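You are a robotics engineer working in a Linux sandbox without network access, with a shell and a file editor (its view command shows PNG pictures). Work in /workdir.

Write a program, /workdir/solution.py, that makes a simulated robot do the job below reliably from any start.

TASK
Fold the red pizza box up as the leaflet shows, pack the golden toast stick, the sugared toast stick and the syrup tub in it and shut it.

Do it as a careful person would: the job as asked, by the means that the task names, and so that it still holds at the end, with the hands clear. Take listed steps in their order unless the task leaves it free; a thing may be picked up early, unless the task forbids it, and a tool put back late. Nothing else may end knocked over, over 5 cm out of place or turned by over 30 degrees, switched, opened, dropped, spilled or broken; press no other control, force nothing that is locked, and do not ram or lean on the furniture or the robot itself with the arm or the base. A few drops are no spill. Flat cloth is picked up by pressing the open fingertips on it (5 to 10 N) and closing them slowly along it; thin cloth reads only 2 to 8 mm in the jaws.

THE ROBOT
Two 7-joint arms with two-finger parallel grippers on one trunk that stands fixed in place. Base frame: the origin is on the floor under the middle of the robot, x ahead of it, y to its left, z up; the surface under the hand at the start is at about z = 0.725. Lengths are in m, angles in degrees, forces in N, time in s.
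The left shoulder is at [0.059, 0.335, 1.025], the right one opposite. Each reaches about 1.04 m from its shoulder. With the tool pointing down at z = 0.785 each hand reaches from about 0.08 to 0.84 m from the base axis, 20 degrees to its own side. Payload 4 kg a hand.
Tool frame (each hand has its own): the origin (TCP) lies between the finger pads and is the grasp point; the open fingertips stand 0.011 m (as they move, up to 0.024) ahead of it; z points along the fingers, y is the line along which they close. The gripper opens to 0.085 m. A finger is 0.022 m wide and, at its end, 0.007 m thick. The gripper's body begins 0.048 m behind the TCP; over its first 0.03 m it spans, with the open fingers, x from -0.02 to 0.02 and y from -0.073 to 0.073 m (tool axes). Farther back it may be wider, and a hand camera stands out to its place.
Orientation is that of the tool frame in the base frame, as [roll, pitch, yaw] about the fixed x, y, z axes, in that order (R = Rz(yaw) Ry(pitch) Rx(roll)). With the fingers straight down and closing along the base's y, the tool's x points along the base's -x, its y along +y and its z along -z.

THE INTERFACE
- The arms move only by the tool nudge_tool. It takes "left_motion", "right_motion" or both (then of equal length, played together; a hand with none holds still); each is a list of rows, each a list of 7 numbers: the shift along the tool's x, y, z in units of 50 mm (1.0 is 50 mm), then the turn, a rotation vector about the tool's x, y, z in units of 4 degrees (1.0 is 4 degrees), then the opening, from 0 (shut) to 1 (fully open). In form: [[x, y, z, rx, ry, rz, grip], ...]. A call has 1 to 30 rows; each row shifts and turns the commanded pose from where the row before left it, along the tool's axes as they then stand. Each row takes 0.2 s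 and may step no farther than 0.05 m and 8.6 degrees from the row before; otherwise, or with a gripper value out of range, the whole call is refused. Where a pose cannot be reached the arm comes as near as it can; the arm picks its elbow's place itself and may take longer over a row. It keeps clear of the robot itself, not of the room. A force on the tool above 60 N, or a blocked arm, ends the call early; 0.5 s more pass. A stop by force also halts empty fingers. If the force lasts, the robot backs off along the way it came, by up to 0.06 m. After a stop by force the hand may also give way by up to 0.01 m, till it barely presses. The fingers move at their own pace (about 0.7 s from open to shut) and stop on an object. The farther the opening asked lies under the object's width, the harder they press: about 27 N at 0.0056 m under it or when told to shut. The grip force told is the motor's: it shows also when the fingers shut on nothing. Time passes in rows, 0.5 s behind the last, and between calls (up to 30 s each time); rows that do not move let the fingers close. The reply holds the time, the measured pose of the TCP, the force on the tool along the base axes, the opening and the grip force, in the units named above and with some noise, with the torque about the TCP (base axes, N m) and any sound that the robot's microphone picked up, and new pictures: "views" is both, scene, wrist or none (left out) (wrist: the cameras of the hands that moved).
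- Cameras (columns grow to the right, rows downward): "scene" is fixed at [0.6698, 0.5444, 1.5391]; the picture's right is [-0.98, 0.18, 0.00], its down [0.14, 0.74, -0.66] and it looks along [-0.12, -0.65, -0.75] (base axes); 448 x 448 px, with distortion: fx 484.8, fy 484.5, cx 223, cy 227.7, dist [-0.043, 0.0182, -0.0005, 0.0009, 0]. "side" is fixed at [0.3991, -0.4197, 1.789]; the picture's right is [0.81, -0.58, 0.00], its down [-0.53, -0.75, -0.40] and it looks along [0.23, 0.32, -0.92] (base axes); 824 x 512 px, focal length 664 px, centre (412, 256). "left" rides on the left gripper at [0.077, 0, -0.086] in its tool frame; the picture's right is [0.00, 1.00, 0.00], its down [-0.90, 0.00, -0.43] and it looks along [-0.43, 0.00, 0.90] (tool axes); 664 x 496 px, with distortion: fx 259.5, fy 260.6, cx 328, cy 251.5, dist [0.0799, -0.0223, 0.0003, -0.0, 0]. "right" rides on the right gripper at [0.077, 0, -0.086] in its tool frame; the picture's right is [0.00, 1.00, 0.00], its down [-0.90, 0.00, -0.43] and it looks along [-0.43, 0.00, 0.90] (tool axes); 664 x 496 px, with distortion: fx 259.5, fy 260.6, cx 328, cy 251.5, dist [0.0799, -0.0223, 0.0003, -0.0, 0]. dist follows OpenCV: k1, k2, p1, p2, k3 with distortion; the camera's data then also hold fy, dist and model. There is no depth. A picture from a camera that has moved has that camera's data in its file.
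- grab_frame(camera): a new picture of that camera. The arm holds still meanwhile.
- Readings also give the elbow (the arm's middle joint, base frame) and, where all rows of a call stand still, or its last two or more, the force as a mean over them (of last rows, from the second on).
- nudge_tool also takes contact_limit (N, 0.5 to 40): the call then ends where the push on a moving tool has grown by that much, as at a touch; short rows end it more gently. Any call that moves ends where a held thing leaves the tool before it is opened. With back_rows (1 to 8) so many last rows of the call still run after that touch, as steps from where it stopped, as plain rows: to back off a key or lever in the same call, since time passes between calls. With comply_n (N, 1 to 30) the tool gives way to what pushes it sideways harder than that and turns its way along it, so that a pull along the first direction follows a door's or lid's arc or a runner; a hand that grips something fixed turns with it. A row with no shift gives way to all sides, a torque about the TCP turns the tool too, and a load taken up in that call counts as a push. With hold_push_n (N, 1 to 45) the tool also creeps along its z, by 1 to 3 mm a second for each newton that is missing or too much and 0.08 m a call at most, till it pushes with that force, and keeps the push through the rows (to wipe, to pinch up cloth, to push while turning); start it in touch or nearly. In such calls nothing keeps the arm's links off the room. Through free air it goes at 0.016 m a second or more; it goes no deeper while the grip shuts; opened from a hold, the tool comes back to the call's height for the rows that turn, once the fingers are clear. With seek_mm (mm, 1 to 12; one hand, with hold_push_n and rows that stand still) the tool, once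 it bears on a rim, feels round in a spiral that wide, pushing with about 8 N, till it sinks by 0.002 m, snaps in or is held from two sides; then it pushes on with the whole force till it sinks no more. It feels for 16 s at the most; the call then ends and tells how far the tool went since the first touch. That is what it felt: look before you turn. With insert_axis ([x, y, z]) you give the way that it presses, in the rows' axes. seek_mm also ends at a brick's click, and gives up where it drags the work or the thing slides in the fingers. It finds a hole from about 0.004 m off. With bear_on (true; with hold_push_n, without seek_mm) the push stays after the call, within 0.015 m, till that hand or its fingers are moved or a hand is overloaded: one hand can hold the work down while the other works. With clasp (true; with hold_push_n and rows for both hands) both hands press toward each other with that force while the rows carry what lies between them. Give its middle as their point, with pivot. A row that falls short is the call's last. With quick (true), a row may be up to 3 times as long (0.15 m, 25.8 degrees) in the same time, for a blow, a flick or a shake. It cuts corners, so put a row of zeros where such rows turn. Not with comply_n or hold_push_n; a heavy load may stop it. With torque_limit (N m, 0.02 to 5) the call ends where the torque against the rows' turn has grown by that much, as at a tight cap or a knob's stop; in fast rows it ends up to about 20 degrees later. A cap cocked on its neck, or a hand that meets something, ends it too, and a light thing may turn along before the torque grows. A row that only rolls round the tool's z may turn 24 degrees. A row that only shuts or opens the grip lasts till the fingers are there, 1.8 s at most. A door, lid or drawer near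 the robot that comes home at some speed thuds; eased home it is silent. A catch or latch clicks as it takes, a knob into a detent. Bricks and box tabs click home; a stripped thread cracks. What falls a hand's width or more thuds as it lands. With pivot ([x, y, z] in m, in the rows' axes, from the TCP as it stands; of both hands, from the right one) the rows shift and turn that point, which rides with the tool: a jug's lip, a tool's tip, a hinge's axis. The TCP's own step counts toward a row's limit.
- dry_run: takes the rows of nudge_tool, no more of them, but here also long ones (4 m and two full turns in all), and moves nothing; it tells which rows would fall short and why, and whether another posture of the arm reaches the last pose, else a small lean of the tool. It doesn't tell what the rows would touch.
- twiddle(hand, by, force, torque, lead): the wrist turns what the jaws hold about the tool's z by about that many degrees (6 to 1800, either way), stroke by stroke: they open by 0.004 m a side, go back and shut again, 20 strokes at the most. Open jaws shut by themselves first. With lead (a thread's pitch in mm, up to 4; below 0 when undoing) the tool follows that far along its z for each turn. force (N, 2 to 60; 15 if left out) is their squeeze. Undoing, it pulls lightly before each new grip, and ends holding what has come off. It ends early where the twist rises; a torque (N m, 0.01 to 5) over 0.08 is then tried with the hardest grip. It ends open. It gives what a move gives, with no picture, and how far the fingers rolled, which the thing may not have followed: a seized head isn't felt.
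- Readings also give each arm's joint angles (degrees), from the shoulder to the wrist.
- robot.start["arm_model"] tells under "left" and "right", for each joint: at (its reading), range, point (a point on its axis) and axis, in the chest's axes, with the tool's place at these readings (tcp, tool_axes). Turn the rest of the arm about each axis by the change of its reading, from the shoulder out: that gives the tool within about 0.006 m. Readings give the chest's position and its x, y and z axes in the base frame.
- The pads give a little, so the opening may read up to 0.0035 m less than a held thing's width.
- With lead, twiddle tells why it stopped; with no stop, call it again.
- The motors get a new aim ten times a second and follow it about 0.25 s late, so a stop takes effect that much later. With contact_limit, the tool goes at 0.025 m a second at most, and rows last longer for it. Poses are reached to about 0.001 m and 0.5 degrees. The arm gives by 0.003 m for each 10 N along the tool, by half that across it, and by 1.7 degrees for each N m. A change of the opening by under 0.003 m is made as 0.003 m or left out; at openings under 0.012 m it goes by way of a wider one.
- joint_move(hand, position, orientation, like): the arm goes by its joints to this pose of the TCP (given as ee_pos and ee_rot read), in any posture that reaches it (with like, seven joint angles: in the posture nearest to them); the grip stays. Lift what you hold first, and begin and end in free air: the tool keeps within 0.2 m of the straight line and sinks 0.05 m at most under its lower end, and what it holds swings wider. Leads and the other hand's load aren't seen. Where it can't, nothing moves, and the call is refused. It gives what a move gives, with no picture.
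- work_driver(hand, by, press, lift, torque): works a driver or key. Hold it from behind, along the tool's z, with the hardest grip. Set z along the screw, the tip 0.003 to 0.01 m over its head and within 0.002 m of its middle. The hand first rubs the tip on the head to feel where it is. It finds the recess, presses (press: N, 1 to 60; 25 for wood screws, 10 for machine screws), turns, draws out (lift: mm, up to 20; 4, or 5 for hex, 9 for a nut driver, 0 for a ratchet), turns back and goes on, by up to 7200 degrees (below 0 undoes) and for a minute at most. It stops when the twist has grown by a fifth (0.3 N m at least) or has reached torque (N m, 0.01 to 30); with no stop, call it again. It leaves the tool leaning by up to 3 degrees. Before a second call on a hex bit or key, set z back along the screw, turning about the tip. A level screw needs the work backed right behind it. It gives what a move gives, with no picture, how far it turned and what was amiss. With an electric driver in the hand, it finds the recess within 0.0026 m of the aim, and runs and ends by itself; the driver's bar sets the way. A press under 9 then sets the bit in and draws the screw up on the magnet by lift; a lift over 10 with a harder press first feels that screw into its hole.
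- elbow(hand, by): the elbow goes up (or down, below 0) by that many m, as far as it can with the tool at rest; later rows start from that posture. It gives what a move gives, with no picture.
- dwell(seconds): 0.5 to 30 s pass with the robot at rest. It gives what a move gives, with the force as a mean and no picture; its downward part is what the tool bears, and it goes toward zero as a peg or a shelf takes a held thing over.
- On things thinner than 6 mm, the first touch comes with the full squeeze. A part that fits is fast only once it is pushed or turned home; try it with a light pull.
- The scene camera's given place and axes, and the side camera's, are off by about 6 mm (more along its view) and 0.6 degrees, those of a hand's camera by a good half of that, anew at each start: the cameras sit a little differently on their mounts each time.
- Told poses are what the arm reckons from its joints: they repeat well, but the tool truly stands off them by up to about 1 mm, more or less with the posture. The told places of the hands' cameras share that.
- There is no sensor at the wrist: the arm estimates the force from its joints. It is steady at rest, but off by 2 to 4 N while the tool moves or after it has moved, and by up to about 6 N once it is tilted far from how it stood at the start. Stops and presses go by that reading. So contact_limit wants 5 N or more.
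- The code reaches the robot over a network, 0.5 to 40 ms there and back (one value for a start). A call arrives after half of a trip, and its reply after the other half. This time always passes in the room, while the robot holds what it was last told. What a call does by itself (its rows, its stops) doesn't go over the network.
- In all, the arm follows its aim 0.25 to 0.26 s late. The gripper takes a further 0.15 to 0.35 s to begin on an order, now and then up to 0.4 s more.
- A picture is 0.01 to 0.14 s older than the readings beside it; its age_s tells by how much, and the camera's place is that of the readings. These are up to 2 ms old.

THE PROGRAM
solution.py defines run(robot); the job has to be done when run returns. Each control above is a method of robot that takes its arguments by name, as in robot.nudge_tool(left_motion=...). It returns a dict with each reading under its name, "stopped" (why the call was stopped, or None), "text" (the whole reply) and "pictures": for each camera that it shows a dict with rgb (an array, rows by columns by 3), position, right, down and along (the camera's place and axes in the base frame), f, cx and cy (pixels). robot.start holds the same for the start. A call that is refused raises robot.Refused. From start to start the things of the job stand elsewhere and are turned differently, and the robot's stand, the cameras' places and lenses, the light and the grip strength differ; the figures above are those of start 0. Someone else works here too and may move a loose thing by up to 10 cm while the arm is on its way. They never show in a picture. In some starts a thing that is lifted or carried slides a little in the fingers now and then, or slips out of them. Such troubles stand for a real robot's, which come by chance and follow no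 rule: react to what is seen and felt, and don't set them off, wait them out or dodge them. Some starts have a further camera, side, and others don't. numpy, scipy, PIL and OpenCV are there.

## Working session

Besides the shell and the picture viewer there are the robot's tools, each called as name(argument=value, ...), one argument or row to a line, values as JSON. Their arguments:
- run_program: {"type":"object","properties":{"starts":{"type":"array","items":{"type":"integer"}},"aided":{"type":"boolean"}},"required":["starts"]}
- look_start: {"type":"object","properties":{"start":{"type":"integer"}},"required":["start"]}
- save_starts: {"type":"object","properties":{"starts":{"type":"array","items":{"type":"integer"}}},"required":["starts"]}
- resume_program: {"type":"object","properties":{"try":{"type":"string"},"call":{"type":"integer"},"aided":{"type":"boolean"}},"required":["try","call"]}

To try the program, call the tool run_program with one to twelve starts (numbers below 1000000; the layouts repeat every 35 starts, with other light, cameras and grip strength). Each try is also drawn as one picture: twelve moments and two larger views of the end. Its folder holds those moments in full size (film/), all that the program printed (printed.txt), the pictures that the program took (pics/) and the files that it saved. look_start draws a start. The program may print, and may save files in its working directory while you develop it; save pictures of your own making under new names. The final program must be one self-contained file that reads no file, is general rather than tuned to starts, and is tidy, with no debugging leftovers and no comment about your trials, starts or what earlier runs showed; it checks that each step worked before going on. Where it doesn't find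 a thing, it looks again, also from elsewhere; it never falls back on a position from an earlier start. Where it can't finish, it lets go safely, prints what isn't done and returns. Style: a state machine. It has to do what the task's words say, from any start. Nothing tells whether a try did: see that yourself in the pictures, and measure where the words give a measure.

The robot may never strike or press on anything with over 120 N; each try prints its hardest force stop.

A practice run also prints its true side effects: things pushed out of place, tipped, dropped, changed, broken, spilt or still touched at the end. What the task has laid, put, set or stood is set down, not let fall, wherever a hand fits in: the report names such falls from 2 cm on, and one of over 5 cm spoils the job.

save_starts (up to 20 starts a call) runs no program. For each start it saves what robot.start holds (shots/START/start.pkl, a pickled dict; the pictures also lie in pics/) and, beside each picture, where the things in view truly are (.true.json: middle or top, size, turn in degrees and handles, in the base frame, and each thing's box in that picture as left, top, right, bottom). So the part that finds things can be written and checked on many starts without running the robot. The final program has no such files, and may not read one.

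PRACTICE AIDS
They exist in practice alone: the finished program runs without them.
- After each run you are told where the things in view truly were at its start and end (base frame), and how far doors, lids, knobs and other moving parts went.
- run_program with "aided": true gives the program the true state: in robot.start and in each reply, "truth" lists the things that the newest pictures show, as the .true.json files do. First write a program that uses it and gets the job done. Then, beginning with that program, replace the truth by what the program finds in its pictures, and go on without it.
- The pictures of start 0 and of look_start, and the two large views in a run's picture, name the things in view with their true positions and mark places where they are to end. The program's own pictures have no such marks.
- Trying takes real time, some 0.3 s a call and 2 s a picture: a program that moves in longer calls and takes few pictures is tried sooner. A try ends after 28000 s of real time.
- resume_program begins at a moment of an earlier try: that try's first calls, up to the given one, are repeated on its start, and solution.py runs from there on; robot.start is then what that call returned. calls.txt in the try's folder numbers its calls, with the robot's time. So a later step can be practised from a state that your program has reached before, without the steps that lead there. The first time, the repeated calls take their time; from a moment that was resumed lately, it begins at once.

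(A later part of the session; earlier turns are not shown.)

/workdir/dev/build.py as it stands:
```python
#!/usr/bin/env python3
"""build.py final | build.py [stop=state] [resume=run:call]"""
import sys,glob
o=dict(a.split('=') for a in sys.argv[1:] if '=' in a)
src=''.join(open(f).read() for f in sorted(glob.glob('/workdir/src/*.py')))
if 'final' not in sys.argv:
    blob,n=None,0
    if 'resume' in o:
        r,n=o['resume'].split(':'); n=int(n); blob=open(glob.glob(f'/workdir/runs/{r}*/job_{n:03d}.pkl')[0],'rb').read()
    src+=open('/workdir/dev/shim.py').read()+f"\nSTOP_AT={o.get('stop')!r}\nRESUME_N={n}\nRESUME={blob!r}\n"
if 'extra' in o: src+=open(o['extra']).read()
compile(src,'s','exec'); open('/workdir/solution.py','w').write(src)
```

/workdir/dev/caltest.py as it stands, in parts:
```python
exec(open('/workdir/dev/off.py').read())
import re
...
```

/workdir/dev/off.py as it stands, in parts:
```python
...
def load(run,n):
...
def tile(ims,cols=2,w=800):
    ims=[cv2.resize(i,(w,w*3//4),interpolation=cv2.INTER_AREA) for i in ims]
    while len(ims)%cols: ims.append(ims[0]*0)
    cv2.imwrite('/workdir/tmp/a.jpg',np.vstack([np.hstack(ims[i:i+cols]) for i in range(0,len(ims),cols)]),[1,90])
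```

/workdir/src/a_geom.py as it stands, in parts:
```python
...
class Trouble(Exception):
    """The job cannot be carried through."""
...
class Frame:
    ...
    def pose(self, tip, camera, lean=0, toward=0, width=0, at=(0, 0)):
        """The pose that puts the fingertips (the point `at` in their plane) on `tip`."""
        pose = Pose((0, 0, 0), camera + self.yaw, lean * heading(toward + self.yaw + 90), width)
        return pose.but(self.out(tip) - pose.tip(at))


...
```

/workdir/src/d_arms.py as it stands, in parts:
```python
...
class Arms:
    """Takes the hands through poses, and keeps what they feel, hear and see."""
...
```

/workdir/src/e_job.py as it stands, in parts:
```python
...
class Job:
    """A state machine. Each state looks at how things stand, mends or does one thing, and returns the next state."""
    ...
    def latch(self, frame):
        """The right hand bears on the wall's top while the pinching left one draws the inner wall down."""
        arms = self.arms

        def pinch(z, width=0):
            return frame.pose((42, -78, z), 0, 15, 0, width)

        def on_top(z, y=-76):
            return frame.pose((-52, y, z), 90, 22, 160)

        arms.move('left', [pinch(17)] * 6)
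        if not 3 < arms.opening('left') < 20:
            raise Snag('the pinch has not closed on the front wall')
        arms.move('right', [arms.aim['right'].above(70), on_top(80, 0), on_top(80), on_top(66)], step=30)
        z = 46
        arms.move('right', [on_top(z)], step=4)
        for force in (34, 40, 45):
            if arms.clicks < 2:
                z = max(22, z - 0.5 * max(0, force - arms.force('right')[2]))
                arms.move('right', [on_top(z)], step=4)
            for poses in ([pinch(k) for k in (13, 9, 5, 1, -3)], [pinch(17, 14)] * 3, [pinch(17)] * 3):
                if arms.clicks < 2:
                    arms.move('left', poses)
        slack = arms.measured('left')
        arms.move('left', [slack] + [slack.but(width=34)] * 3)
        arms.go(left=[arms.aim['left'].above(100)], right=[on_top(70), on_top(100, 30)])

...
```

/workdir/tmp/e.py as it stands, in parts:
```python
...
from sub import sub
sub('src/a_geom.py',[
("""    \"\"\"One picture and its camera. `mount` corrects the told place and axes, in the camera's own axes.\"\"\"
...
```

```bash
cd /workdir; cat dev/r; for s in 12 13 15; do echo == $s; awk '/== roll_front/{c++} c==1' runs/056_start$s/log.txt | head -30 | grep -v "station\|rise" | sed 's/LS=.*LFE/LFE/; s/LBE.*//; s/  */ /g' | cut -c1-170; done
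```

```text
#!/bin/bash
# r RUN : roll details
for d in /workdir/runs/$1*; do sed 's/  */ /g; s/\[ /[/g; s/; the commanded pose.*//; s/-0 /0 /g' $d/log.txt | grep -v "rise<\|station<" | sed -n '/== roll_front/,/== crease/p' | sed 's/LS=[0-9]* RS=[0-9]* //; s/<_run_states//; s/ LBE.*//' | cut -c1-190; done
== 12
== roll_front @ 165 t=333
 SEE 169 right ok (229, 6) at 512 -178 181.7 err -2.2 0.2 -0.3 FW=39(41) IW=20(21) 1.9s
 SEE 173 left ok (224, 20) at 513 -182 181.5 err -0.9 -4.2 -0.5 0.4s
 [174] 352s press<pin r [-1 30 6] e[-1 0 9] F[ 6 2 18] w0/12 || 514 -178 182 FW=41 WT=1 IW=21 LFE=86 RFE=88 
 [175] 353s press<pin r [-1 30 6] e[-1 0 11] F[ 7 2 23] w0/12 || 514 -178 182 FW=41 WT=1 IW=21 LFE=86 RFE=88 
 [176] 356s roll_front<_run_states l [ 43 -74 54] e[1 0 1] F[ 0 -2 3] w67/0 || 514 -178 182 FW=91 WT=19 IW=60 LFE=92 RFE=93 
 [177] 357s roll_front<_run_states l [ 43 -71 51] e[1 1 2] F[0 1 4] w58/1 || 514 -178 182 FW=90 WT=19 IW=69 LFE=90 RFE=90 
 [178] 358s roll_front<_run_states l [ 42 -67 52] e[0 1 2] F[-1 0 3] w50/1 || 514 -177 182 FW=90 WT=17 IW=72 LFE=90 RFE=90 
 [179] 360s roll_front<_run_states l [ 43 -65 45] e[1 0 1] F[-0 2 3] w44/1 || 514 -177 182 FW=89 WT=17 IW=84 LFE=90 RFE=90 
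 [180] 361s roll_front<_run_states l [ 43 -67 37] e[1 0 1] F[-2 1 4] w40/1 || 514 -177 182 FW=89 WT=17 IW=102 LFE=89 RFE=89 
 [181] 362s roll_front<_run_states l [ 42 -67 34] e[0 3 5] F[-0 4 7] w35/3 || 514 -177 182 FW=89 WT=18 IW=109 LFE=90 RFE=90 
 [182] 363s roll_front<_run_states l [ 42 -67 32] e[0 5 8] F[-1 2 12] w32/11 || 514 -177 182 FW=89 WT=21 IW=113 LFE=90 RFE=90 
 [183] 364s roll_front<_run_states l [ 42 -69 30] e[ 0 6 10] F[ 1 5 14] w29/19 || 514 -177 182 FW=89 WT=26 IW=115 LFE=90 RFE=90 
 [184] 366s latch<roll_front l [ 42 -72 25] e[0 5 8] F[-0 7 12] w22/17 || 514 -177 182 FW=90 WT=40 IW=117 LFE=90 RFE=90 
SNAG roll_front: the pinch has not closed on the front wall
 [185] 367s release<let_go l [ 43 -72 26] e[ 0 -0 0] F[-2 1 1] w36/0 | r [-1 30 7] e[ 0 -0 1] F[1 0 0] w0/12 || 514 -177 182 FW=89 WT=33 IW=114 LFE=90 RFE=90 
 [186] 369s withdraw<let_go l [ 67 -134 200] e[ 1 -1 -0] F[-1 -1 0] w36/0 | r [ 1 124 201] e[1 0 1] F[ 2 -0 -0] w0/18 || 489 -185 183 FW=51 WT=17 IW=66 LFE=86 RFE=88 
== 13
== roll_front @ 162 t=336
 SEE 166 right ok (229, 9) at 512 -142 182.3 err -1.8 -0.0 -0.7 FW=38(40) IW=18(21) 1.8s
 SEE 170 left ok (224, 18) at 514 -148 181.9 err 0.2 -6.4 -1.1 0.3s
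 [171] 355s press<pin r [-0 30 6] e[-0 0 9] F[ 6 1 20] w0/12 || 514 -142 183 FW=40 WT=1 IW=21 LFE=86 RFE=89 
 [172] 358s roll_front<_run_states l [ 42 -74 54] e[-0 0 2] F[ 0 -2 5] w67/1 || 514 -142 183 FW=91 WT=15 IW=64 LFE=92 RFE=92 
 [173] 359s roll_front<_run_states l [ 42 -71 51] e[-0 1 2] F[-1 -1 5] w59/2 || 514 -142 183 FW=89 WT=15 IW=73 LFE=89 RFE=89 
 [174] 360s roll_front<_run_states l [ 42 -67 52] e[-0 1 2] F[-0 -1 5] w49/1 || 514 -142 183 FW=89 WT=13 IW=77 LFE=89 RFE=89 
 [175] 362s roll_front<_run_states l [ 42 -65 46] e[-0 1 2] F[-0 -1 5] w44/1 || 514 -142 183 FW=89 WT=13 IW=88 LFE=89 RFE=89 
 [176] 362s roll_front<_run_states l [ 42 -66 37] e[0 1 1] F[-2 0 4] w40/1 || 514 -142 183 FW=89 WT=13 IW=105 LFE=89 RFE=90 
 [177] 364s roll_front<_run_states l [ 42 -66 34] e[-0 3 5] F[1 3 8] w35/3 || 514 -142 183 FW=90 WT=16 IW=111 LFE=90 RFE=90 
 [178] 365s roll_front<_run_states l [ 41 -67 32] e[-0 5 8] F[ 2 3 12] w31/8 || 514 -142 183 FW=90 WT=20 IW=114 LFE=90 RFE=90 
 [179] 366s roll_front<_run_states l [ 41 -68 30] e[-0 7 11] F[ 1 4 15] w28/20 || 514 -142 183 FW=90 WT=26 IW=116 LFE=90 RFE=90 
 [180] 368s latch<roll_front l [ 42 -72 25] e[0 6 8] F[ 2 5 11] w21/18 || 514 -142 183 FW=90 WT=40 IW=118 LFE=90 RFE=90 
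SNAG roll_front: the pinch has not closed on the front wall
 [181] 369s release<let_go l [ 42 -73 27] e[ 0 -1 1] F[1 0 3] w35/1 | r [-0 29 6] e[ 0 -0 0] F[2 0 5] w0/12 || 514 -142 183 FW=89 WT=32 IW=114 LFE=90 RFE=90 
 [182] 371s withdraw<let_go l [ 66 -133 201] e[ 0 -0 1] F[-1 0 2] w35/0 | r [ 3 124 199] e[ 0 0 -1] F[ 0 -1 -0] w0/18 || 492 -150 185 FW=51 WT=18 IW=67 LFE=86 RFE=88 
== 15
== roll_front @ 164 t=335
 SEE 168 right ok (230, 2) at 516 -207 182.7 err 1.3 -0.1 0.7 FW=41(42) IW=17(16) 1.9s
 SEE 172 left ok (185, 19) at 516 -202 182.7 err 1.1 4.6 0.7 0.4s
 [173] 354s press<pin r [ 0 30 6] e[ 0 -0 9] F[ 5 2 20] w0/25 || 515 -207 182 FW=42 WT=1 IW=16 LFE=87 RFE=88 
 [174] 357s roll_front<_run_states l [ 42 -74 55] e[0 1 3] F[1 1 3] w66/1 || 515 -207 182 FW=91 WT=34 IW=42 LFE=94 RFE=96 
 [175] 358s roll_front<_run_states l [ 42 -70 52] e[0 2 3] F[2 2 6] w58/2 || 515 -207 182 FW=91 WT=39 IW=43 LFE=95 RFE=94 
 [176] 359s roll_front<_run_states l [ 42 -66 52] e[0 2 3] F[1 1 4] w50/1 || 515 -207 182 FW=90 WT=42 IW=44 LFE=94 RFE=93 
 [177] 360s roll_front<_run_states l [ 42 -63 48] e[0 2 3] F[-1 2 6] w44/2 || 515 -207 182 FW=89 WT=46 IW=51 LFE=94 RFE=92 
 [178] 361s roll_front<_run_states l [ 42 -65 39] e[0 2 3] F[3 2 5] w40/1 || 515 -207 182 FW=89 WT=41 IW=72 LFE=92 RFE=92 
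 [179] 362s roll_front<_run_states l [ 42 -67 34] e[0 2 5] F[3 1 9] w34/3 || 515 -207 182 FW=88 WT=38 IW=92 LFE=90 RFE=90 
 [180] 364s roll_front<_run_states l [ 42 -70 31] e[-0 3 7] F[-0 1 11] w29/5 || 515 -207 182 FW=89 WT=37 IW=104 LFE=89 RFE=89 
 [181] 366s roll_front<_run_states l [ 42 -73 28] e[0 3 8] F[ 1 1 13] w22/14 || 515 -207 182 FW=89 WT=42 IW=113 LFE=90 RFE=90 
 [182] 368s latch<roll_front l [ 42 -78 23] e[-0 -0 6] F[ 2 -3 12] w9/32 || 515 -207 182 FW=91 WT=57 IW=122 LFE=90 RFE=90 
 [183] 370s latch<roll_front r [-52 -76 66] e[ 0 -0 0] F[0 2 1] w0/27 || 516 -208 183 FW=90 WT=59 IW=121 LFE=90 RFE=90 
 [184] 372s latch<roll_front r [-52 -76 57] e[ 0 0 11] F[ 6 2 20] w0/27 || 516 -208 183 tilt 1 FW=90 WT=59 IW=120 BW=-1 LFE=90 RFE=90 
 [185] 373s latch<roll_front r [-52 -76 57] e[-0 -0 18] F[ 9 4 32] w0/27 || 516 -208 183 tilt 1 FW=90 WT=60 IW=120 BW=-1 LFE=90 RFE=90 
 !! 186 ['heard: click, click']
 [186] 374s latch<roll_front l [ 41 -77 21] e[-1 1 24] F[ 8 -13 40] w10/34 || 517 -208 183 tilt 1 FW=90 WT=81 IW=99 BW=-1 LFE=90 RFE=90 
 [187] 376s latch<roll_front l [ 42 -78 22] e[ 1 -0 0] F[2 1 1] w34/0 || 517 -208 183 tilt 2 FW=90 WT=86 IW=95 BW=-2 LFE=90 RFE=90 
 [188] 378s latch<roll_front l [ 41 -77 101] e[-0 -0 1] F[-3 0 1] w34/0 | r [-52 31 100] e[0 1 0] F[ 0 0 -0] w0/27 || 517 -208 183 FW=90 WT=85 IW=94 LFE=90 RFE=90 
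== check_tray @ 188 t=378
 SEE 193 right ok (176, 1) at 518 -207 183.4 err 1.3 1.0 0.4 FW=91(90) 1.1s
== crease_lid @ 193 t=387
```

```bash
cd /workdir; grep -n "One picture" -A4 src/a_geom.py | cat -A | head -8 | cut -c1-150; awk '/== roll_front/{c++} c==2' runs/056_start12/log.txt | head -30 | grep -v "station\|rise\|press" | sed 's/LS=.*LFE/LFE/; s/LBE.*//; s/  */ /g; s/<_run_states//' | cut -c1-150; for r in runs/049* runs/050* runs/056*; do echo $(basename $r) $(grep -m1 "latch<roll_front l" $r/log.txt | sed 's/.*latch<roll_front l//; s/||.*FW/FW/; s/LS=.*//; s/  */ /g') "|" $(grep -B3 -m1 "click" $r/log.txt | grep -o "r \[.*F\[[^]]*\]" | tail -1 | sed 's/.*F/F/; s/  */ /g') $(grep -c "latch<" $r/log.txt); done
```

```text
== roll_front @ 189 t=381
 SEE 193 right ok (197, 36) at 488 -185 182.8 err -1.4 0.2 -0.2 FW=69(51) IW=17(66) 5.1s
 SEE 197 left ok (158, 26) at 486 -186 183.1 err -2.5 -1.2 0.1 0.6s
 [199] 402s roll_front l [ 42 -77 58] e[-0 -3 5] F[ 2 -7 12] w69/5 || 489 -185 183 FW=45 WT=29 IW=86 LFE=84 RFE=88 
 [200] 403s roll_front l [ 41 -77 58] e[-1 -5 9] F[ 4 -13 20] w62/8 || 489 -185 183 FW=48 WT=33 IW=83 LFE=89 RFE=88 
 [201] 405s roll_front l [ 41 -68 52] e[-1 -0 3] F[ 0 -2 3] w54/0 || 489 -185 183 FW=82 WT=24 IW=74 LFE=88 RFE=88 
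 [202] 407s roll_front l [ 41 -65 47] e[-1 1 3] F[-1 -2 5] w46/1 || 489 -185 183 FW=88 WT=25 IW=79 LFE=89 RFE=89 
 [203] 408s roll_front l [ 40 -66 39] e[-1 1 3] F[-1 -1 6] w45/1 || 489 -185 183 FW=91 WT=28 IW=92 LFE=92 RFE=92 
 [204] 409s roll_front l [ 39 -68 36] e[-2 2 7] F[-1 -1 9] w46/7 || 489 -185 183 FW=91 WT=28 IW=99 LFE=92 RFE=92 
 [205] 410s roll_front l [ 39 -69 35] e[-3 3 11] F[-1 -1 16] w46/7 || 489 -185 183 FW=91 WT=30 IW=102 LFE=92 RFE=92 
 [206] 411s roll_front l [ 38 -70 34] e[-4 5 14] F[-3 1 20] w47/7 || 489 -185 183 FW=91 WT=33 IW=104 LFE=92 RFE=92 
 [207] 413s latch<roll_front l [ 37 -73 29] e[-5 4 12] F[-5 2 15] w49/6 || 489 -185 183 FW=89 WT=39 IW=107 LFE=90 RFE=90 
SNAG roll_front: the pinch has not closed on the front wall
 [208] 415s release<let_go l [ 38 -72 37] e[-0 2 3] F[0 1 6] w69/1 | r [ 1 29 7] e[ 1 -1 0] F[ 1 -0 3] w0/12 || 489 -183 183 FW=86 WT=29 IW=96 LFE=89 
 [209] 417s withdraw<let_go l [ 62 -136 200] e[-1 -0 -0] F[1 2 0] w64/0 | r [ 3 123 200] e[ 0 -1 -0] F[ 1 0 -1] w0/18 || 486 -181 184 FW=52 WT=18 IW=6
049_start2 | 0
049_start20 [ 41 -80 22] e[-1 -2 5] F[ 2 -3 9] w10/22 FW=91 WT=54 IW=123 | F[ 9 1 32] 7
049_start22 [ 42 -77 25] e[0 1 8] F[ 2 1 12] w9/29 FW=91 WT=56 IW=123 | F[ 7 -0 32] 7
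049_start31 | 0
049_start4 [ 42 -71 24] e[1 6 7] F[ 2 12 8] w15/19 FW=90 WT=45 IW=122 | F[ 7 4 30] 7
049_start6 | 0
050_start2 [ 41 -65 52] e[-1 12 35] F[ 5 -2 45] w38/33 FW=92 WT=13 IW=87 | 39
050_start22 [ 42 -74 31] e[ 0 4 14] F[ 1 0 18] w18/29 FW=90 WT=38 IW=122 | F[ 7 0 31] 7
050_start31 [ 41 -72 26] e[-0 6 9] F[-0 3 12] w11/35 FW=91 WT=51 IW=124 | F[ 8 2 30] 7
050_start6 [ 43 -76 21] e[1 2 4] F[2 3 6] w9/38 FW=91 WT=57 IW=122 | F[ 8 3 32] 8
050_start7 [ 42 -74 24] e[-0 3 7] F[-0 5 9] w9/24 FW=91 WT=56 IW=123 | F[ 3 3 30] 7
050_start8 [ 41 -80 22] e[-1 -2 5] F[ 3 -7 11] w10/26 FW=91 WT=53 IW=124 | F[ 5 4 31] 7
056_start10 | 0
056_start11 | 0
056_start12 [ 42 -72 25] e[0 5 8] F[-0 7 12] w22/17 FW=90 WT=40 IW=117 | 4
056_start13 [ 42 -72 25] e[0 6 8] F[ 2 5 11] w21/18 FW=90 WT=40 IW=118 | 4
056_start14 [ 41 -79 26] e[-1 -1 9] F[ 4 -8 12] w11/34 FW=91 WT=50 IW=124 | F[10 5 32] 7
056_start15 [ 42 -78 23] e[-0 -0 6] F[ 2 -3 12] w9/32 FW=91 WT=57 IW=122 | F[ 9 4 32] 7
056_start16 [ 42 -76 24] e[-0 2 7] F[1 3 9] w15/22 FW=90 WT=44 IW=124 | F[ 9 4 31] 7
056_start17 [ 42 -77 24] e[0 1 7] F[ 1 -2 12] w9/30 FW=91 WT=58 IW=122 | F[ 7 4 32] 7
```

```bash
cd /workdir; export OMP_NUM_THREADS=1; sed -i "s#sub('src/a_geom.py'#sub('src/b_card.py'#" tmp/e.py; python3 tmp/e.py; sed -i "s/if not 3 < arms.opening('left') < 20:/if not 3 < arms.opening('left') < 32:/" src/e_job.py; timeout 570 python3 dev/caltest.py 056_start1{0,1,2,3,4,5,6,7} | sed 's/, / /g'; python3 dev/build.py resume=056_start12:165 stop=crease_lid
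```

```text
056_start10 slack [2 2 4 3] [-2.2 -1.1 -2.9 0.2 -0.2 -0.4] [3.1 0.5 -2.8 -0.3 0.1 0.1] 0.0 0.0
056_start11 slack [2 2 2 2] [-2.4 -3.0 -6.2 0.1 -0.2 -0.1] [0.9 -1.5 2.8 0.1 0.3 0.1] 2.0 3.2
056_start12 slack [4 2 4 3] [0.9 -0.8 4.5 -0.1 0.1 0.0] [0.3 -0.4 4.8 0.0 0.0 -0.2] 1.2 2.1
056_start13 slack [3 3 3 1] [2.1 0.4 4.7 0.4 0.1 0.0] [1.8 0.8 -1.6 -0.0 0.2 -0.3] 1.3 3.3
056_start14 slack [2 3 3 2] [2.4 3.7 -0.3 -0.1 -0.1 -0.0] [-0.3 4.2 5.5 0.3 -0.2 -0.4] 1.3 2.3
056_start15 slack [2 2 4 2] [-1.7 5.0 -1.9 0.1 -0.0 -0.0] [3.2 1.9 6.1 -0.1 -0.0 -0.0] 1.4 2.3
056_start16 slack [2 4 3 4] [2.2 1.9 0.5 0.0 0.0 0.3] [-0.8 0.7 7.7 -0.4 0.3 0.1] 1.3 2.8
056_start17 slack [3 2 1 10] [0.2 -0.9 -6.7 0.2 -0.2 0.1] [-0.6 0.9 -1.7 -0.0 -0.0 0.0] 1.6 3.2
('fold_sides' 'right' 1) [ 0.3 -0.8 -0. ] [0.9 1.1 0.4]
('fold_sides' 'right' 2) [ 0.5 -0.8 -0. ] [0.7 1.1 0.4]
('fold_sides' 'right' 3) [ 0.3 -0.9 0. ] [0.9 0.9 0.3]
('fold_sides' 'right' 4) [ 0.4 -0.7 0. ] [0.9 1.3 0.4]
('fold_ears' 'right' 1) [ 0.1 -0.6 0. ] [1. 1. 0.4]
('fold_ears' 'right' 2) [-0. -0.1 -0.1] [0.9 1. 0.5]
('fold_ears' 'left' 2) [ 0.3 -0.2 0.1] [0.7 0.7 0.5]
('raise_front' 'right' 1) [ 0.2 -0.4 -0. ] [1.2 1. 0.4]
('raise_front' 'left' 2) [ 0.5 0.1 -0.1] [0.8 0.8 0.4]
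('raise_front' 'left' 3) [ 0.3 0. -0. ] [0.8 0.7 0.4]
('raise_front' 'left' 4) [0.4 0.9 0.1] [0.5 0.8 0.4]
('roll_front' 'right' 1) [ 1.2 -0.4 -0.1] [1.1 0.8 0.4]
('roll_front' 'left' 2) [ 0.2 0.8 -0.2] [1.1 1.4 0.3]
('check_tray' 'right' 1) [-0.6 -0.5 0.2] [0.8 1.1 0.1]
('crease_lid' 'right' 1) [-0. -0.4 0. ] [0.7 1. 0.3]
('crease_lid' 'right' 2) [-0.3 -0.2 0. ] [1. 1.2 0.4]
('crease_lid' 'right' 3) [ 0.1 -0.  0.1] [0.9 1.3 0.5]
('crease_lid' 'right' 4) [0.1 0.2 0.1] [1.2 1.2 0.3]
('raise_back' 'right' 1) [-0.2 -0.5 0.1] [0.8 1. 0.4]
('raise_back' 'right' 2) [-0. -0.7 -0. ] [1. 0.7 0.3]
('pack' 'left' 1) [ 1.1 -0.2 0. ] [0.6 0.4 0.5]
('pack' 'left' 2) [ 0.7 -0.1 0. ] [0.6 0.4 0.5]
```

resume_program(
  try="056_start12",
  call=165,
  aided=true,
)

```text
start 12: the program ran to its end; ended at 385 s after 29 calls; force stops 0; side effects: none; picture: runs/057_start12/film.png
truly, at the start (base frame, m): red pizza box middle [0.618, -0.195, 0.726], turned 155.0 degrees; golden toast stick middle [0.516, 0.18, 0.743], turned -118.0 degrees; red pizza box inside top [0.617, -0.197, 0.728], turned 155.0 degrees; sugared toast stick middle [0.567, 0.148, 0.743], turned -127.0 degrees; syrup tub middle [0.621, 0.113, 0.747], turned -122.0 degrees; purple straw middle [0.62, 0.3, 0.8], turned 0.0 degrees; yellow straw middle [0.67, 0.3, 0.8], turned 0.0 degrees; serving slate middle [0.571, 0.145, 0.729], turned -122.0 degrees; green straw middle [0.72, 0.3, 0.8], turned 0.0 degrees; purple straw cap middle [0.605, 0.37, 0.735], turned -90.0 degrees; straw holder middle [0.67, 0.3, 0.741], turned 0.0 degrees; red pizza box right side middle [0.525, -0.153, 0.726], turned to -0.0 degrees (shut 90.0, open 0.0); red pizza box right back ear middle [0.481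, -0.25, 0.726], turned to 0.0 degrees (shut 90.0, open 0.0); green straw cap middle [0.67, 0.37, 0.735], turned -90.0 degrees; purple beaker lid middle [0.575, 0.455, 0.735], turned -90.0 degrees; red pizza box right front ear middle [0.57, -0.055, 0.726], turned to -0.0 degrees (shut 90.0, open 0.0)
truly, at the end (base frame, m): red pizza box middle [0.515, -0.177, 0.727], turned -178.0 degrees; golden toast stick middle [0.516, 0.18, 0.743], turned -118.0 degrees; red pizza box inside top [0.515, -0.179, 0.728], turned -178.0 degrees; sugared toast stick middle [0.567, 0.148, 0.743], turned -127.0 degrees; syrup tub middle [0.621, 0.113, 0.747], turned -122.0 degrees; red pizza box wall top middle [0.512, -0.098, 0.778], turned to 88.9 degrees (shut 90.0, open 0.0); red pizza box right side middle [0.438, -0.179, 0.752], turned to 89.2 degrees (shut 90.0, open 0.0); red pizza box right front ear middle [0.465, -0.1, 0.752], turned to 89.6 degrees (shut 90.0, open 0.0); red pizza box inner wall middle [0.512, -0.102, 0.752], turned to 90.2 degrees (shut 90.0, open 0.0); red pizza box front wall middle [0.512, -0.095, 0.752], turned to 89.4 degrees (shut 90.0, open 0.0); red pizza box right back ear middle [0.469, -0.256, 0.752], turned to 92.1 degrees (shut 90.0, open 0.0); red pizza box left front ear middle [0.56, -0.097, 0.752], turned to 89.6 degrees (shut 90.0, open 0.0); red pizza box left side middle [0.591, -0.175, 0.752], turned to 89.2 degrees (shut 90.0, open 0.0); red pizza box left back ear middle [0.565, -0.256, 0.752], turned to 84.7 degrees (shut 90.0, open 0.0); red pizza box back wall middle [0.518, -0.284, 0.727], turned to -0.1 degrees (shut 90.0, open 0.0); serving slate middle [0.571, 0.145, 0.729], turned -122.0 degrees
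truly, parts that move: red pizza box right side turns from 90 (shut) to 0 (open) degrees: -0 at the start, -0 to 143.3 on the way, 89.2 at the end; red pizza box right back ear turns from 90 (shut) to 0 (open) degrees: 0 at the start, -19.7 to 160.2 on the way, 92.1 at the end; red pizza box right front ear turns from 90 (shut) to 0 (open) degrees: -0 at the start, -19.8 to 154.2 on the way, 89.6 at the end; red pizza box right lid wing turns from 90 (shut) to 0 (open) degrees: 0 at the start, 0 to 0.2 on the way, 0.1 at the end; red pizza box back wall turns from 90 (shut) to 0 (open) degrees: -0 at the start, -1.4 to 0.3 on the way, -0.1 at the end; red pizza box lid turns from 90 (shut) to 0 (open) degrees: 0 at the start, -0.3 to 0 on the way, -0.2 at the end; red pizza box left back ear turns from 90 (shut) to 0 (open) degrees: 0 at the start, -15.6 to 148.2 on the way, 84.7 at the end; red pizza box left side turns from 90 (shut) to 0 (open) degrees: -0 at the start, -0 to 141.9 on the way, 89.2 at the end
STOPPED AT crease_lid
```

```bash
cd /workdir; cat > dev/r <<'E'
#!/bin/bash
# r RUN [nth] : roll details
for d in /workdir/runs/$1*; do echo "-- $(basename $d)"; sed -n '/== roll_front/,/== crease/p' $d/log.txt | grep -v "rise<\|station<\|press<" | sed 's/  */ /g; s/\[ /[/g; s/; the commanded pose.*//; s/-0 /0 /g; s/LS=[0-9]* RS=[0-9]* //; s/<_run_states//; s/ LBE.*//; s/[a-z_<]*roll_front \([lr]\)/\1/; s/ [0-9]*s / /; s/|| [-0-9]* [-0-9]* [0-9]*//; s/BW=-[0-9] //; s/ LFE=\([0-9]*\) RFE=/ \1 /' | cut -c1-130; done
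E
dev/r 057 | tail -12
```

```text
 [182] l [42 -69 29] e[1 6 9] F[-1 6 12] w28/19  FW=90 WT=26 IW=117 90 90
 [183] l [43 -74 23] e[1 4 6] F[1 5 10] w18/18  FW=90 WT=42 IW=121 90 90
 [184] r [-52 -76 66] e[0 0 0] F[1 1 0] w0/18  FW=90 WT=59 IW=120 90 90
 [185] r [-52 -77 57] e[0 -1 11] F[5 0 18] w0/18  tilt 1 FW=90 WT=60 IW=119 90 90
 [186] r [-52 -77 57] e[0 -1 18] F[9 1 30] w0/18  tilt 1 FW=90 WT=61 IW=118 90 90
 !! 187 ['heard: click, click']
 [187] l [40 -79 8] e[-2 -1 11] F[1 -4 18] w9/16  tilt 1 FW=90 WT=89 IW=91 90 90
 [188] l [41 -80 9] e[0 -1 0] F[-1 2 1] w34/0  tilt 1 FW=90 WT=90 IW=90 90 90
 [189] l [40 -80 100] e[0 -1 0] F[-1 1 2] w34/0 | r [-52 29 100] e[0 -1 -0] F[0 -1 -1] w0/17  FW=89 WT=89 IW=90 90 90
== check_tray @ 189 t=375
 SEE 194 right ok (178, 1) at 514 -177 181.2 err -1.2 -0.0 -0.8 FW=91(89) 0.7s
== crease_lid @ 194 t=385
```

```bash
cd /workdir; cat > tmp/x.py <<'E'

_mv=Arms.move
def _mv2(self,hand,poses,**k):
    _mv(self,hand,poses,**k)
    if hand=='left' and self.robot.n>197:
        for c in ('right','left'):
            cv2.imwrite(f'dbg_{self.robot.n}_{c}.jpg',self.robot.r.grab_frame(camera=c)['pictures'][c]['rgb'][...,::-1])
Arms.move=_mv2
def _latch(self,frame): raise Trouble('x')
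Job.latch=_latch
Job.let_go=lambda s:None
E
python3 dev/build.py resume=056_start12:189 stop=crease_lid extra=tmp/x.py
```

```text
(no output)
```

resume_program(
  try="056_start12",
  call=189,
  aided=true,
)

```text
start 12: the program ran to its end; ended at 408 s after 33 calls; force stops 0; side effects: toast box is still touched; toast box inner is still touched; toast box roll is still touched; picture: runs/058_start12/film.png
truly, at the start (base frame, m): red pizza box middle [0.618, -0.195, 0.726], turned 155.0 degrees; golden toast stick middle [0.516, 0.18, 0.743], turned -118.0 degrees; red pizza box inside top [0.617, -0.197, 0.728], turned 155.0 degrees; sugared toast stick middle [0.567, 0.148, 0.743], turned -127.0 degrees; syrup tub middle [0.621, 0.113, 0.747], turned -122.0 degrees; purple straw middle [0.62, 0.3, 0.8], turned 0.0 degrees; yellow straw middle [0.67, 0.3, 0.8], turned 0.0 degrees; serving slate middle [0.571, 0.145, 0.729], turned -122.0 degrees; green straw middle [0.72, 0.3, 0.8], turned 0.0 degrees; purple straw cap middle [0.605, 0.37, 0.735], turned -90.0 degrees; straw holder middle [0.67, 0.3, 0.741], turned 0.0 degrees; red pizza box right side middle [0.525, -0.153, 0.726], turned to -0.0 degrees (shut 90.0, open 0.0); red pizza box right back ear middle [0.481, -0.25, 0.726], turned to 0.0 degrees (shut 90.0, open 0.0); green straw cap middle [0.67, 0.37, 0.735], turned -90.0 degrees; purple beaker lid middle [0.575, 0.455, 0.735], turned -90.0 degrees; red pizza box right front ear middle [0.57, -0.055, 0.726], turned to -0.0 degrees (shut 90.0, open 0.0)
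truly, at the end (base frame, m): red pizza box middle [0.489, -0.186, 0.726], turned -176.0 degrees; red pizza box inside top [0.489, -0.188, 0.728], turned -176.0 degrees; sugared toast stick middle [0.567, 0.148, 0.743], turned -127.0 degrees; syrup tub middle [0.621, 0.113, 0.747], turned -122.0 degrees; red pizza box right front ear middle [0.435, -0.112, 0.755], turned to 92.0 degrees (shut 90.0, open 0.0); red pizza box wall top middle [0.484, -0.107, 0.78], turned to 34.0 degrees (shut 90.0, open 0.0); red pizza box inner wall middle [0.485, -0.126, 0.764], turned to 103.1 degrees (shut 90.0, open 0.0); red pizza box front wall middle [0.484, -0.105, 0.752], turned to 90.6 degrees (shut 90.0, open 0.0); red pizza box right back ear middle [0.443, -0.266, 0.755], turned to 91.6 degrees (shut 90.0, open 0.0); red pizza box left back ear middle [0.545, -0.264, 0.755], turned to 84.3 degrees (shut 90.0, open 0.0); red pizza box back wall middle [0.496, -0.293, 0.726], turned to 0.2 degrees (shut 90.0, open 0.0); red pizza box right side middle [0.41, -0.191, 0.752], turned to 84.5 degrees (shut 90.0, open 0.0); red pizza box left side middle [0.568, -0.181, 0.752], turned to 84.5 degrees (shut 90.0, open 0.0); red pizza box lid middle [0.502, -0.395, 0.727], turned to -0.1 degrees (shut 90.0, open 0.0); red pizza box right lid wing middle [0.411, -0.404, 0.727], turned to 0.2 degrees (shut 90.0, open 0.0); red pizza box left lid wing middle [0.594, -0.392, 0.727], turned to 0.0 degrees (shut 90.0, open 0.0)
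truly, parts that move: red pizza box right side turns from 90 (shut) to 0 (open) degrees: -0 at the start, -0 to 86.6 on the way, 84.5 at the end; red pizza box right back ear turns from 90 (shut) to 0 (open) degrees: 0 at the start, 0 to 92.1 on the way, 91.6 at the end; red pizza box right front ear turns from 90 (shut) to 0 (open) degrees: -0 at the start, -0 to 92.8 on the way, 92 at the end; red pizza box left back ear turns from 90 (shut) to 0 (open) degrees: 84.8 at the start, 84.3 to 84.8 on the way, 84.3 at the end; red pizza box back wall turns from 90 (shut) to 0 (open) degrees: 0.3 at the start, 0.1 to 0.3 on the way, 0.2 at the end; red pizza box left side turns from 90 (shut) to 0 (open) degrees: 82.5 at the start, 82.2 to 86.6 on the way, 84.5 at the end; red pizza box inner wall turns from 90 (shut) to 0 (open) degrees: 21.4 at the start, 21.4 to 117.4 on the way, 103.1 at the end; red pizza box wall top turns from 90 (shut) to 0 (open) degrees: 1.4 at the start, 1.4 to 39.8 on the way, 34 at the end
['folding the box', 'packing the golden toast stick', 'packing the sugared toast stick', 'packing the syrup tub', 'shutting the box']
```

```bash
cd /workdir; dev/r 058 | tail -12; python3 - <<'E'
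import cv2,numpy as np,glob
L=sorted(glob.glob('/workdir/runs/058_start12/dbg_*_left.jpg'));R=[l.replace('left','right') for l in L]
idx=[0,2,len(L)-1]
cv2.imwrite('/workdir/tmp/a.jpg',np.vstack([np.hstack([cv2.imread(S[i]) for i in idx]) for S in (L,R)]))
E
```

```text
 SEE 197 left ok (150, 26) at 486 -187 183.1 err -2.7 -1.5 0.1 0.4s
 [198] _mv2<press r [0 29 6] e[0 -1 9] F[5 2 20] w0/12  FW=51 WT=17 IW=66 86 88
 [199] _mv2l [43 -78 57] e[1 -3 4] F[3 -9 14] w70/6  FW=44 WT=29 IW=87 83 88
 [200] _mv2l [43 -76 58] e[1 -4 9] F[4 -12 20] w62/9  FW=48 WT=34 IW=83 90 89
 [201] _mv2l [42 -68 51] e[0 0 1] F[0 -2 5] w54/1  FW=81 WT=25 IW=77 88 89
 [202] _mv2l [42 -65 47] e[0 1 3] F[1 -2 5] w45/1  FW=89 WT=24 IW=80 RFE=89
 [203] _mv2l [41 -66 40] e[-1 1 4] F[0 -1 7] w44/2  FW=91 WT=30 IW=90 RFE=92
 [204] _mv2l [41 -68 37] e[-1 2 8] F[0 -4 15] w44/8  FW=91 WT=30 IW=97 RFE=92
 [205] _mv2l [40 -69 36] e[-2 4 12] F[-1 -1 19] w45/8  FW=91 WT=31 IW=100 RFE=92
 [206] _mv2l [39 -70 34] e[-3 5 14] F[-3 2 20] w46/7  FW=91 WT=34 IW=103 RFE=92
TROUBLE x
['folding the box', 'packing the golden toast stick', 'packing the sugared toast stick', 'packing the syrup tub', 'shutting the bo
```

View /workdir/tmp/a.jpg

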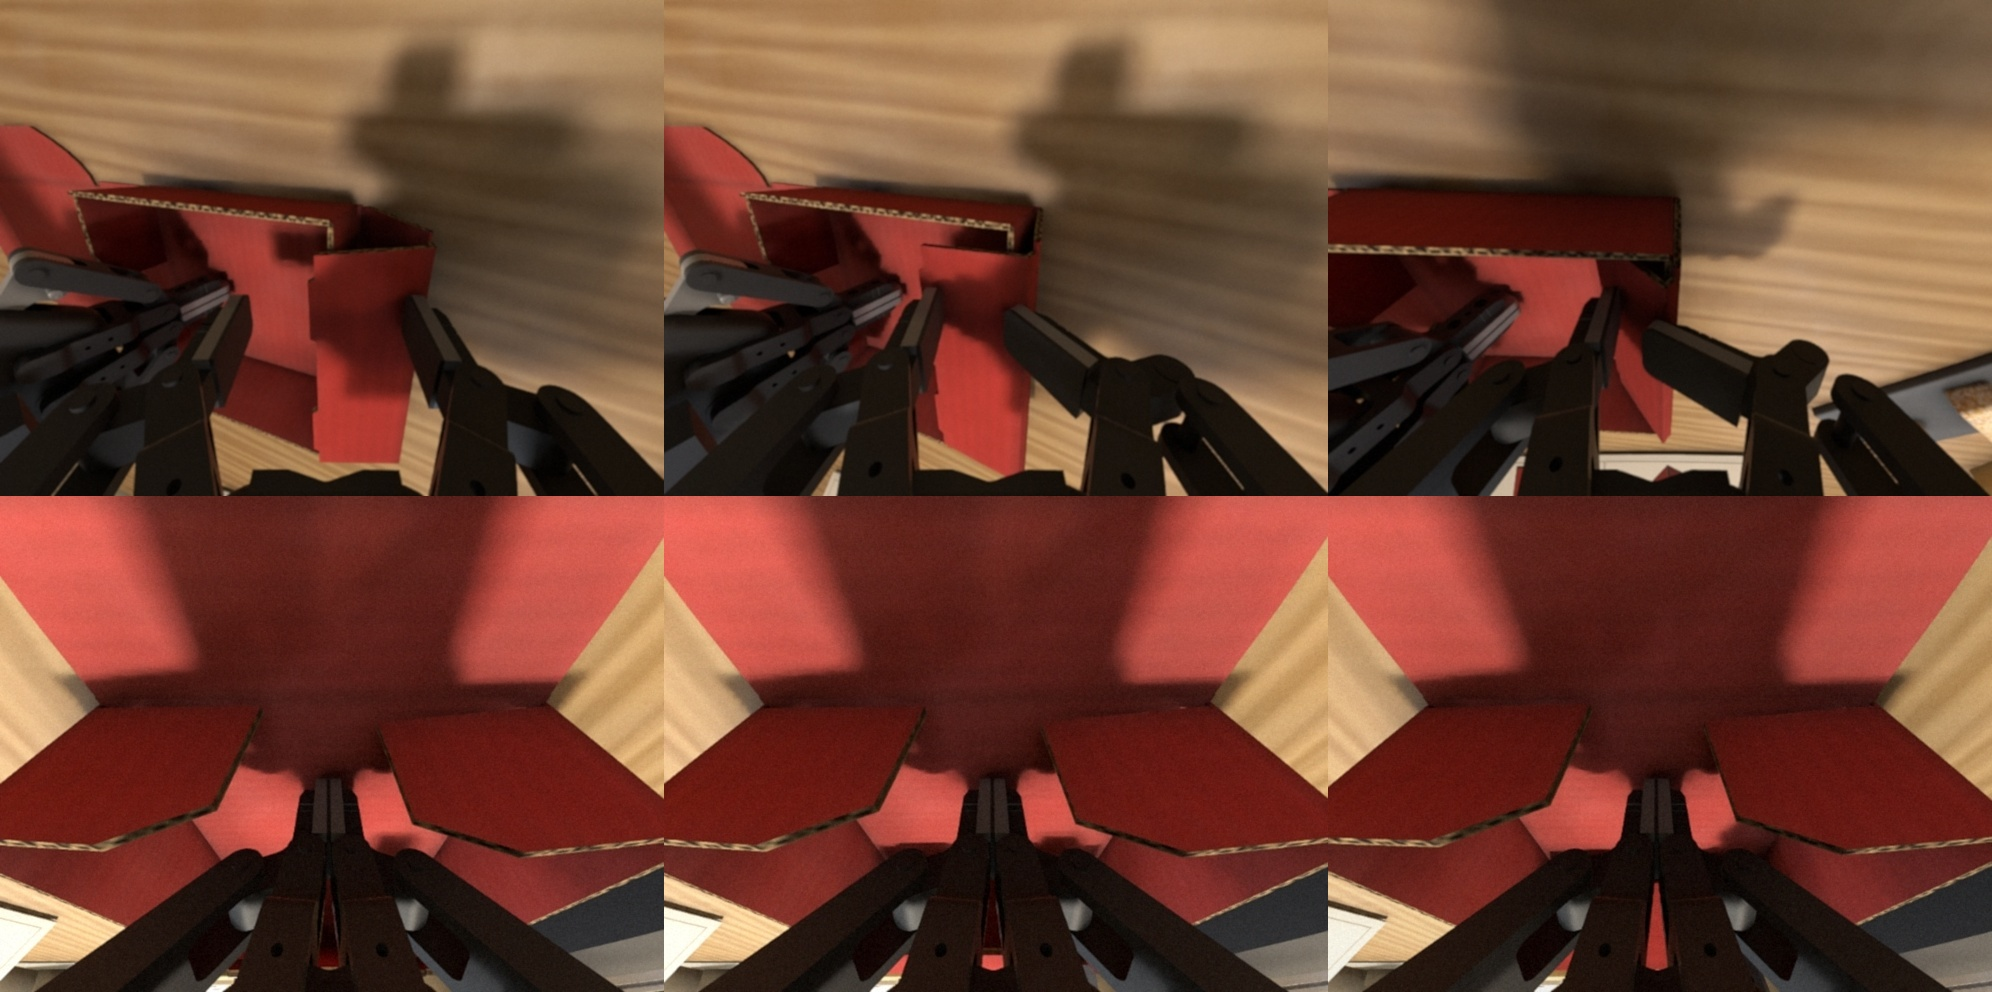

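```bash
cd /workdir; export OMP_NUM_THREADS=1; grep "FOOD" runs/056_start16/log.txt | cut -c1-110; python3 - <<'E'
exec(open('/workdir/dev/off.py').read())
ims=[]
for n in (325,328,337,340):
    v,c,t,T=load('056_start16',n); im=v.rgb[...,::-1].astype(np.uint8).copy(); cv2.putText(im,str(n),(10,40),0,1.3,(255,255,255),3); ims.append(im)
tile(ims,2,664)
E
```

```text
  FOOD 305 golden toast stick [100  60] True c=0.61 floor 8.0 [625.  146.7] err -1.0 0.7 0.5 z 18
  FOOD 308 golden toast stick (14, 14) True c=0.42 floor 8.0 [623.8 146.5] err -2.2 0.5 0.3 z 18
  FOOD 321 golden toast stick (66, 66) True c=0.51 floor 3.0 [537.3 -69.7] err -1.7 1.3 -0.1 z 13
  FOOD 325 sugared toast stick [100  60] True c=0.59 floor 8.0 [564.5 147.3] err -1.5 -0.7 0.5 z 18
  FOOD 328 sugared toast stick (14, 14) False c=-0.06 floor 8.0  
  FOOD 337 sugared toast stick (30, 30) False c=0.05 floor 8.0  
  FOOD 337 sugared toast stick [100  60] True c=0.57 floor 8.0 [616.4 149.7] err -1.6 0.7 1.4 z 18
  FOOD 340 sugared toast stick (30, 30) True c=0.57 floor 8.0 [616.5 147.9] err -1.5 -1.1 0.3 z 18
  FOOD 343 sugared toast stick (30, 30) True c=0.54 floor 8.0 [616.9 149.9] err -1.1 0.9 1.4 z 18
  FOOD 346 sugared toast stick (14, 14) True c=0.55 floor 8.0 [615.9 148.2] err -2.1 -0.8 0.4 z 18
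  FOOD 360 sugared toast stick (66, 66) True c=1.20 floor 3.0 [513.3 -67.9] err -1.7 0.1 0.9 z 13
  FOOD 364 syrup tub [100  60] True c=0.82 floor 8.0 [499.7 149. ] err -1.3 -1.0 -88.0 z 22
  FOOD 367 syrup tub (14, 14) True c=0.82 floor 8.0 [498.7 149.2] err -2.3 -0.8 -88.0 z 22
  FOOD 379 syrup tub (66, 66) True c=1.66 floor 3.0 [471.5 -70. ] err -1.5 -1.0 2.4 z 17
```

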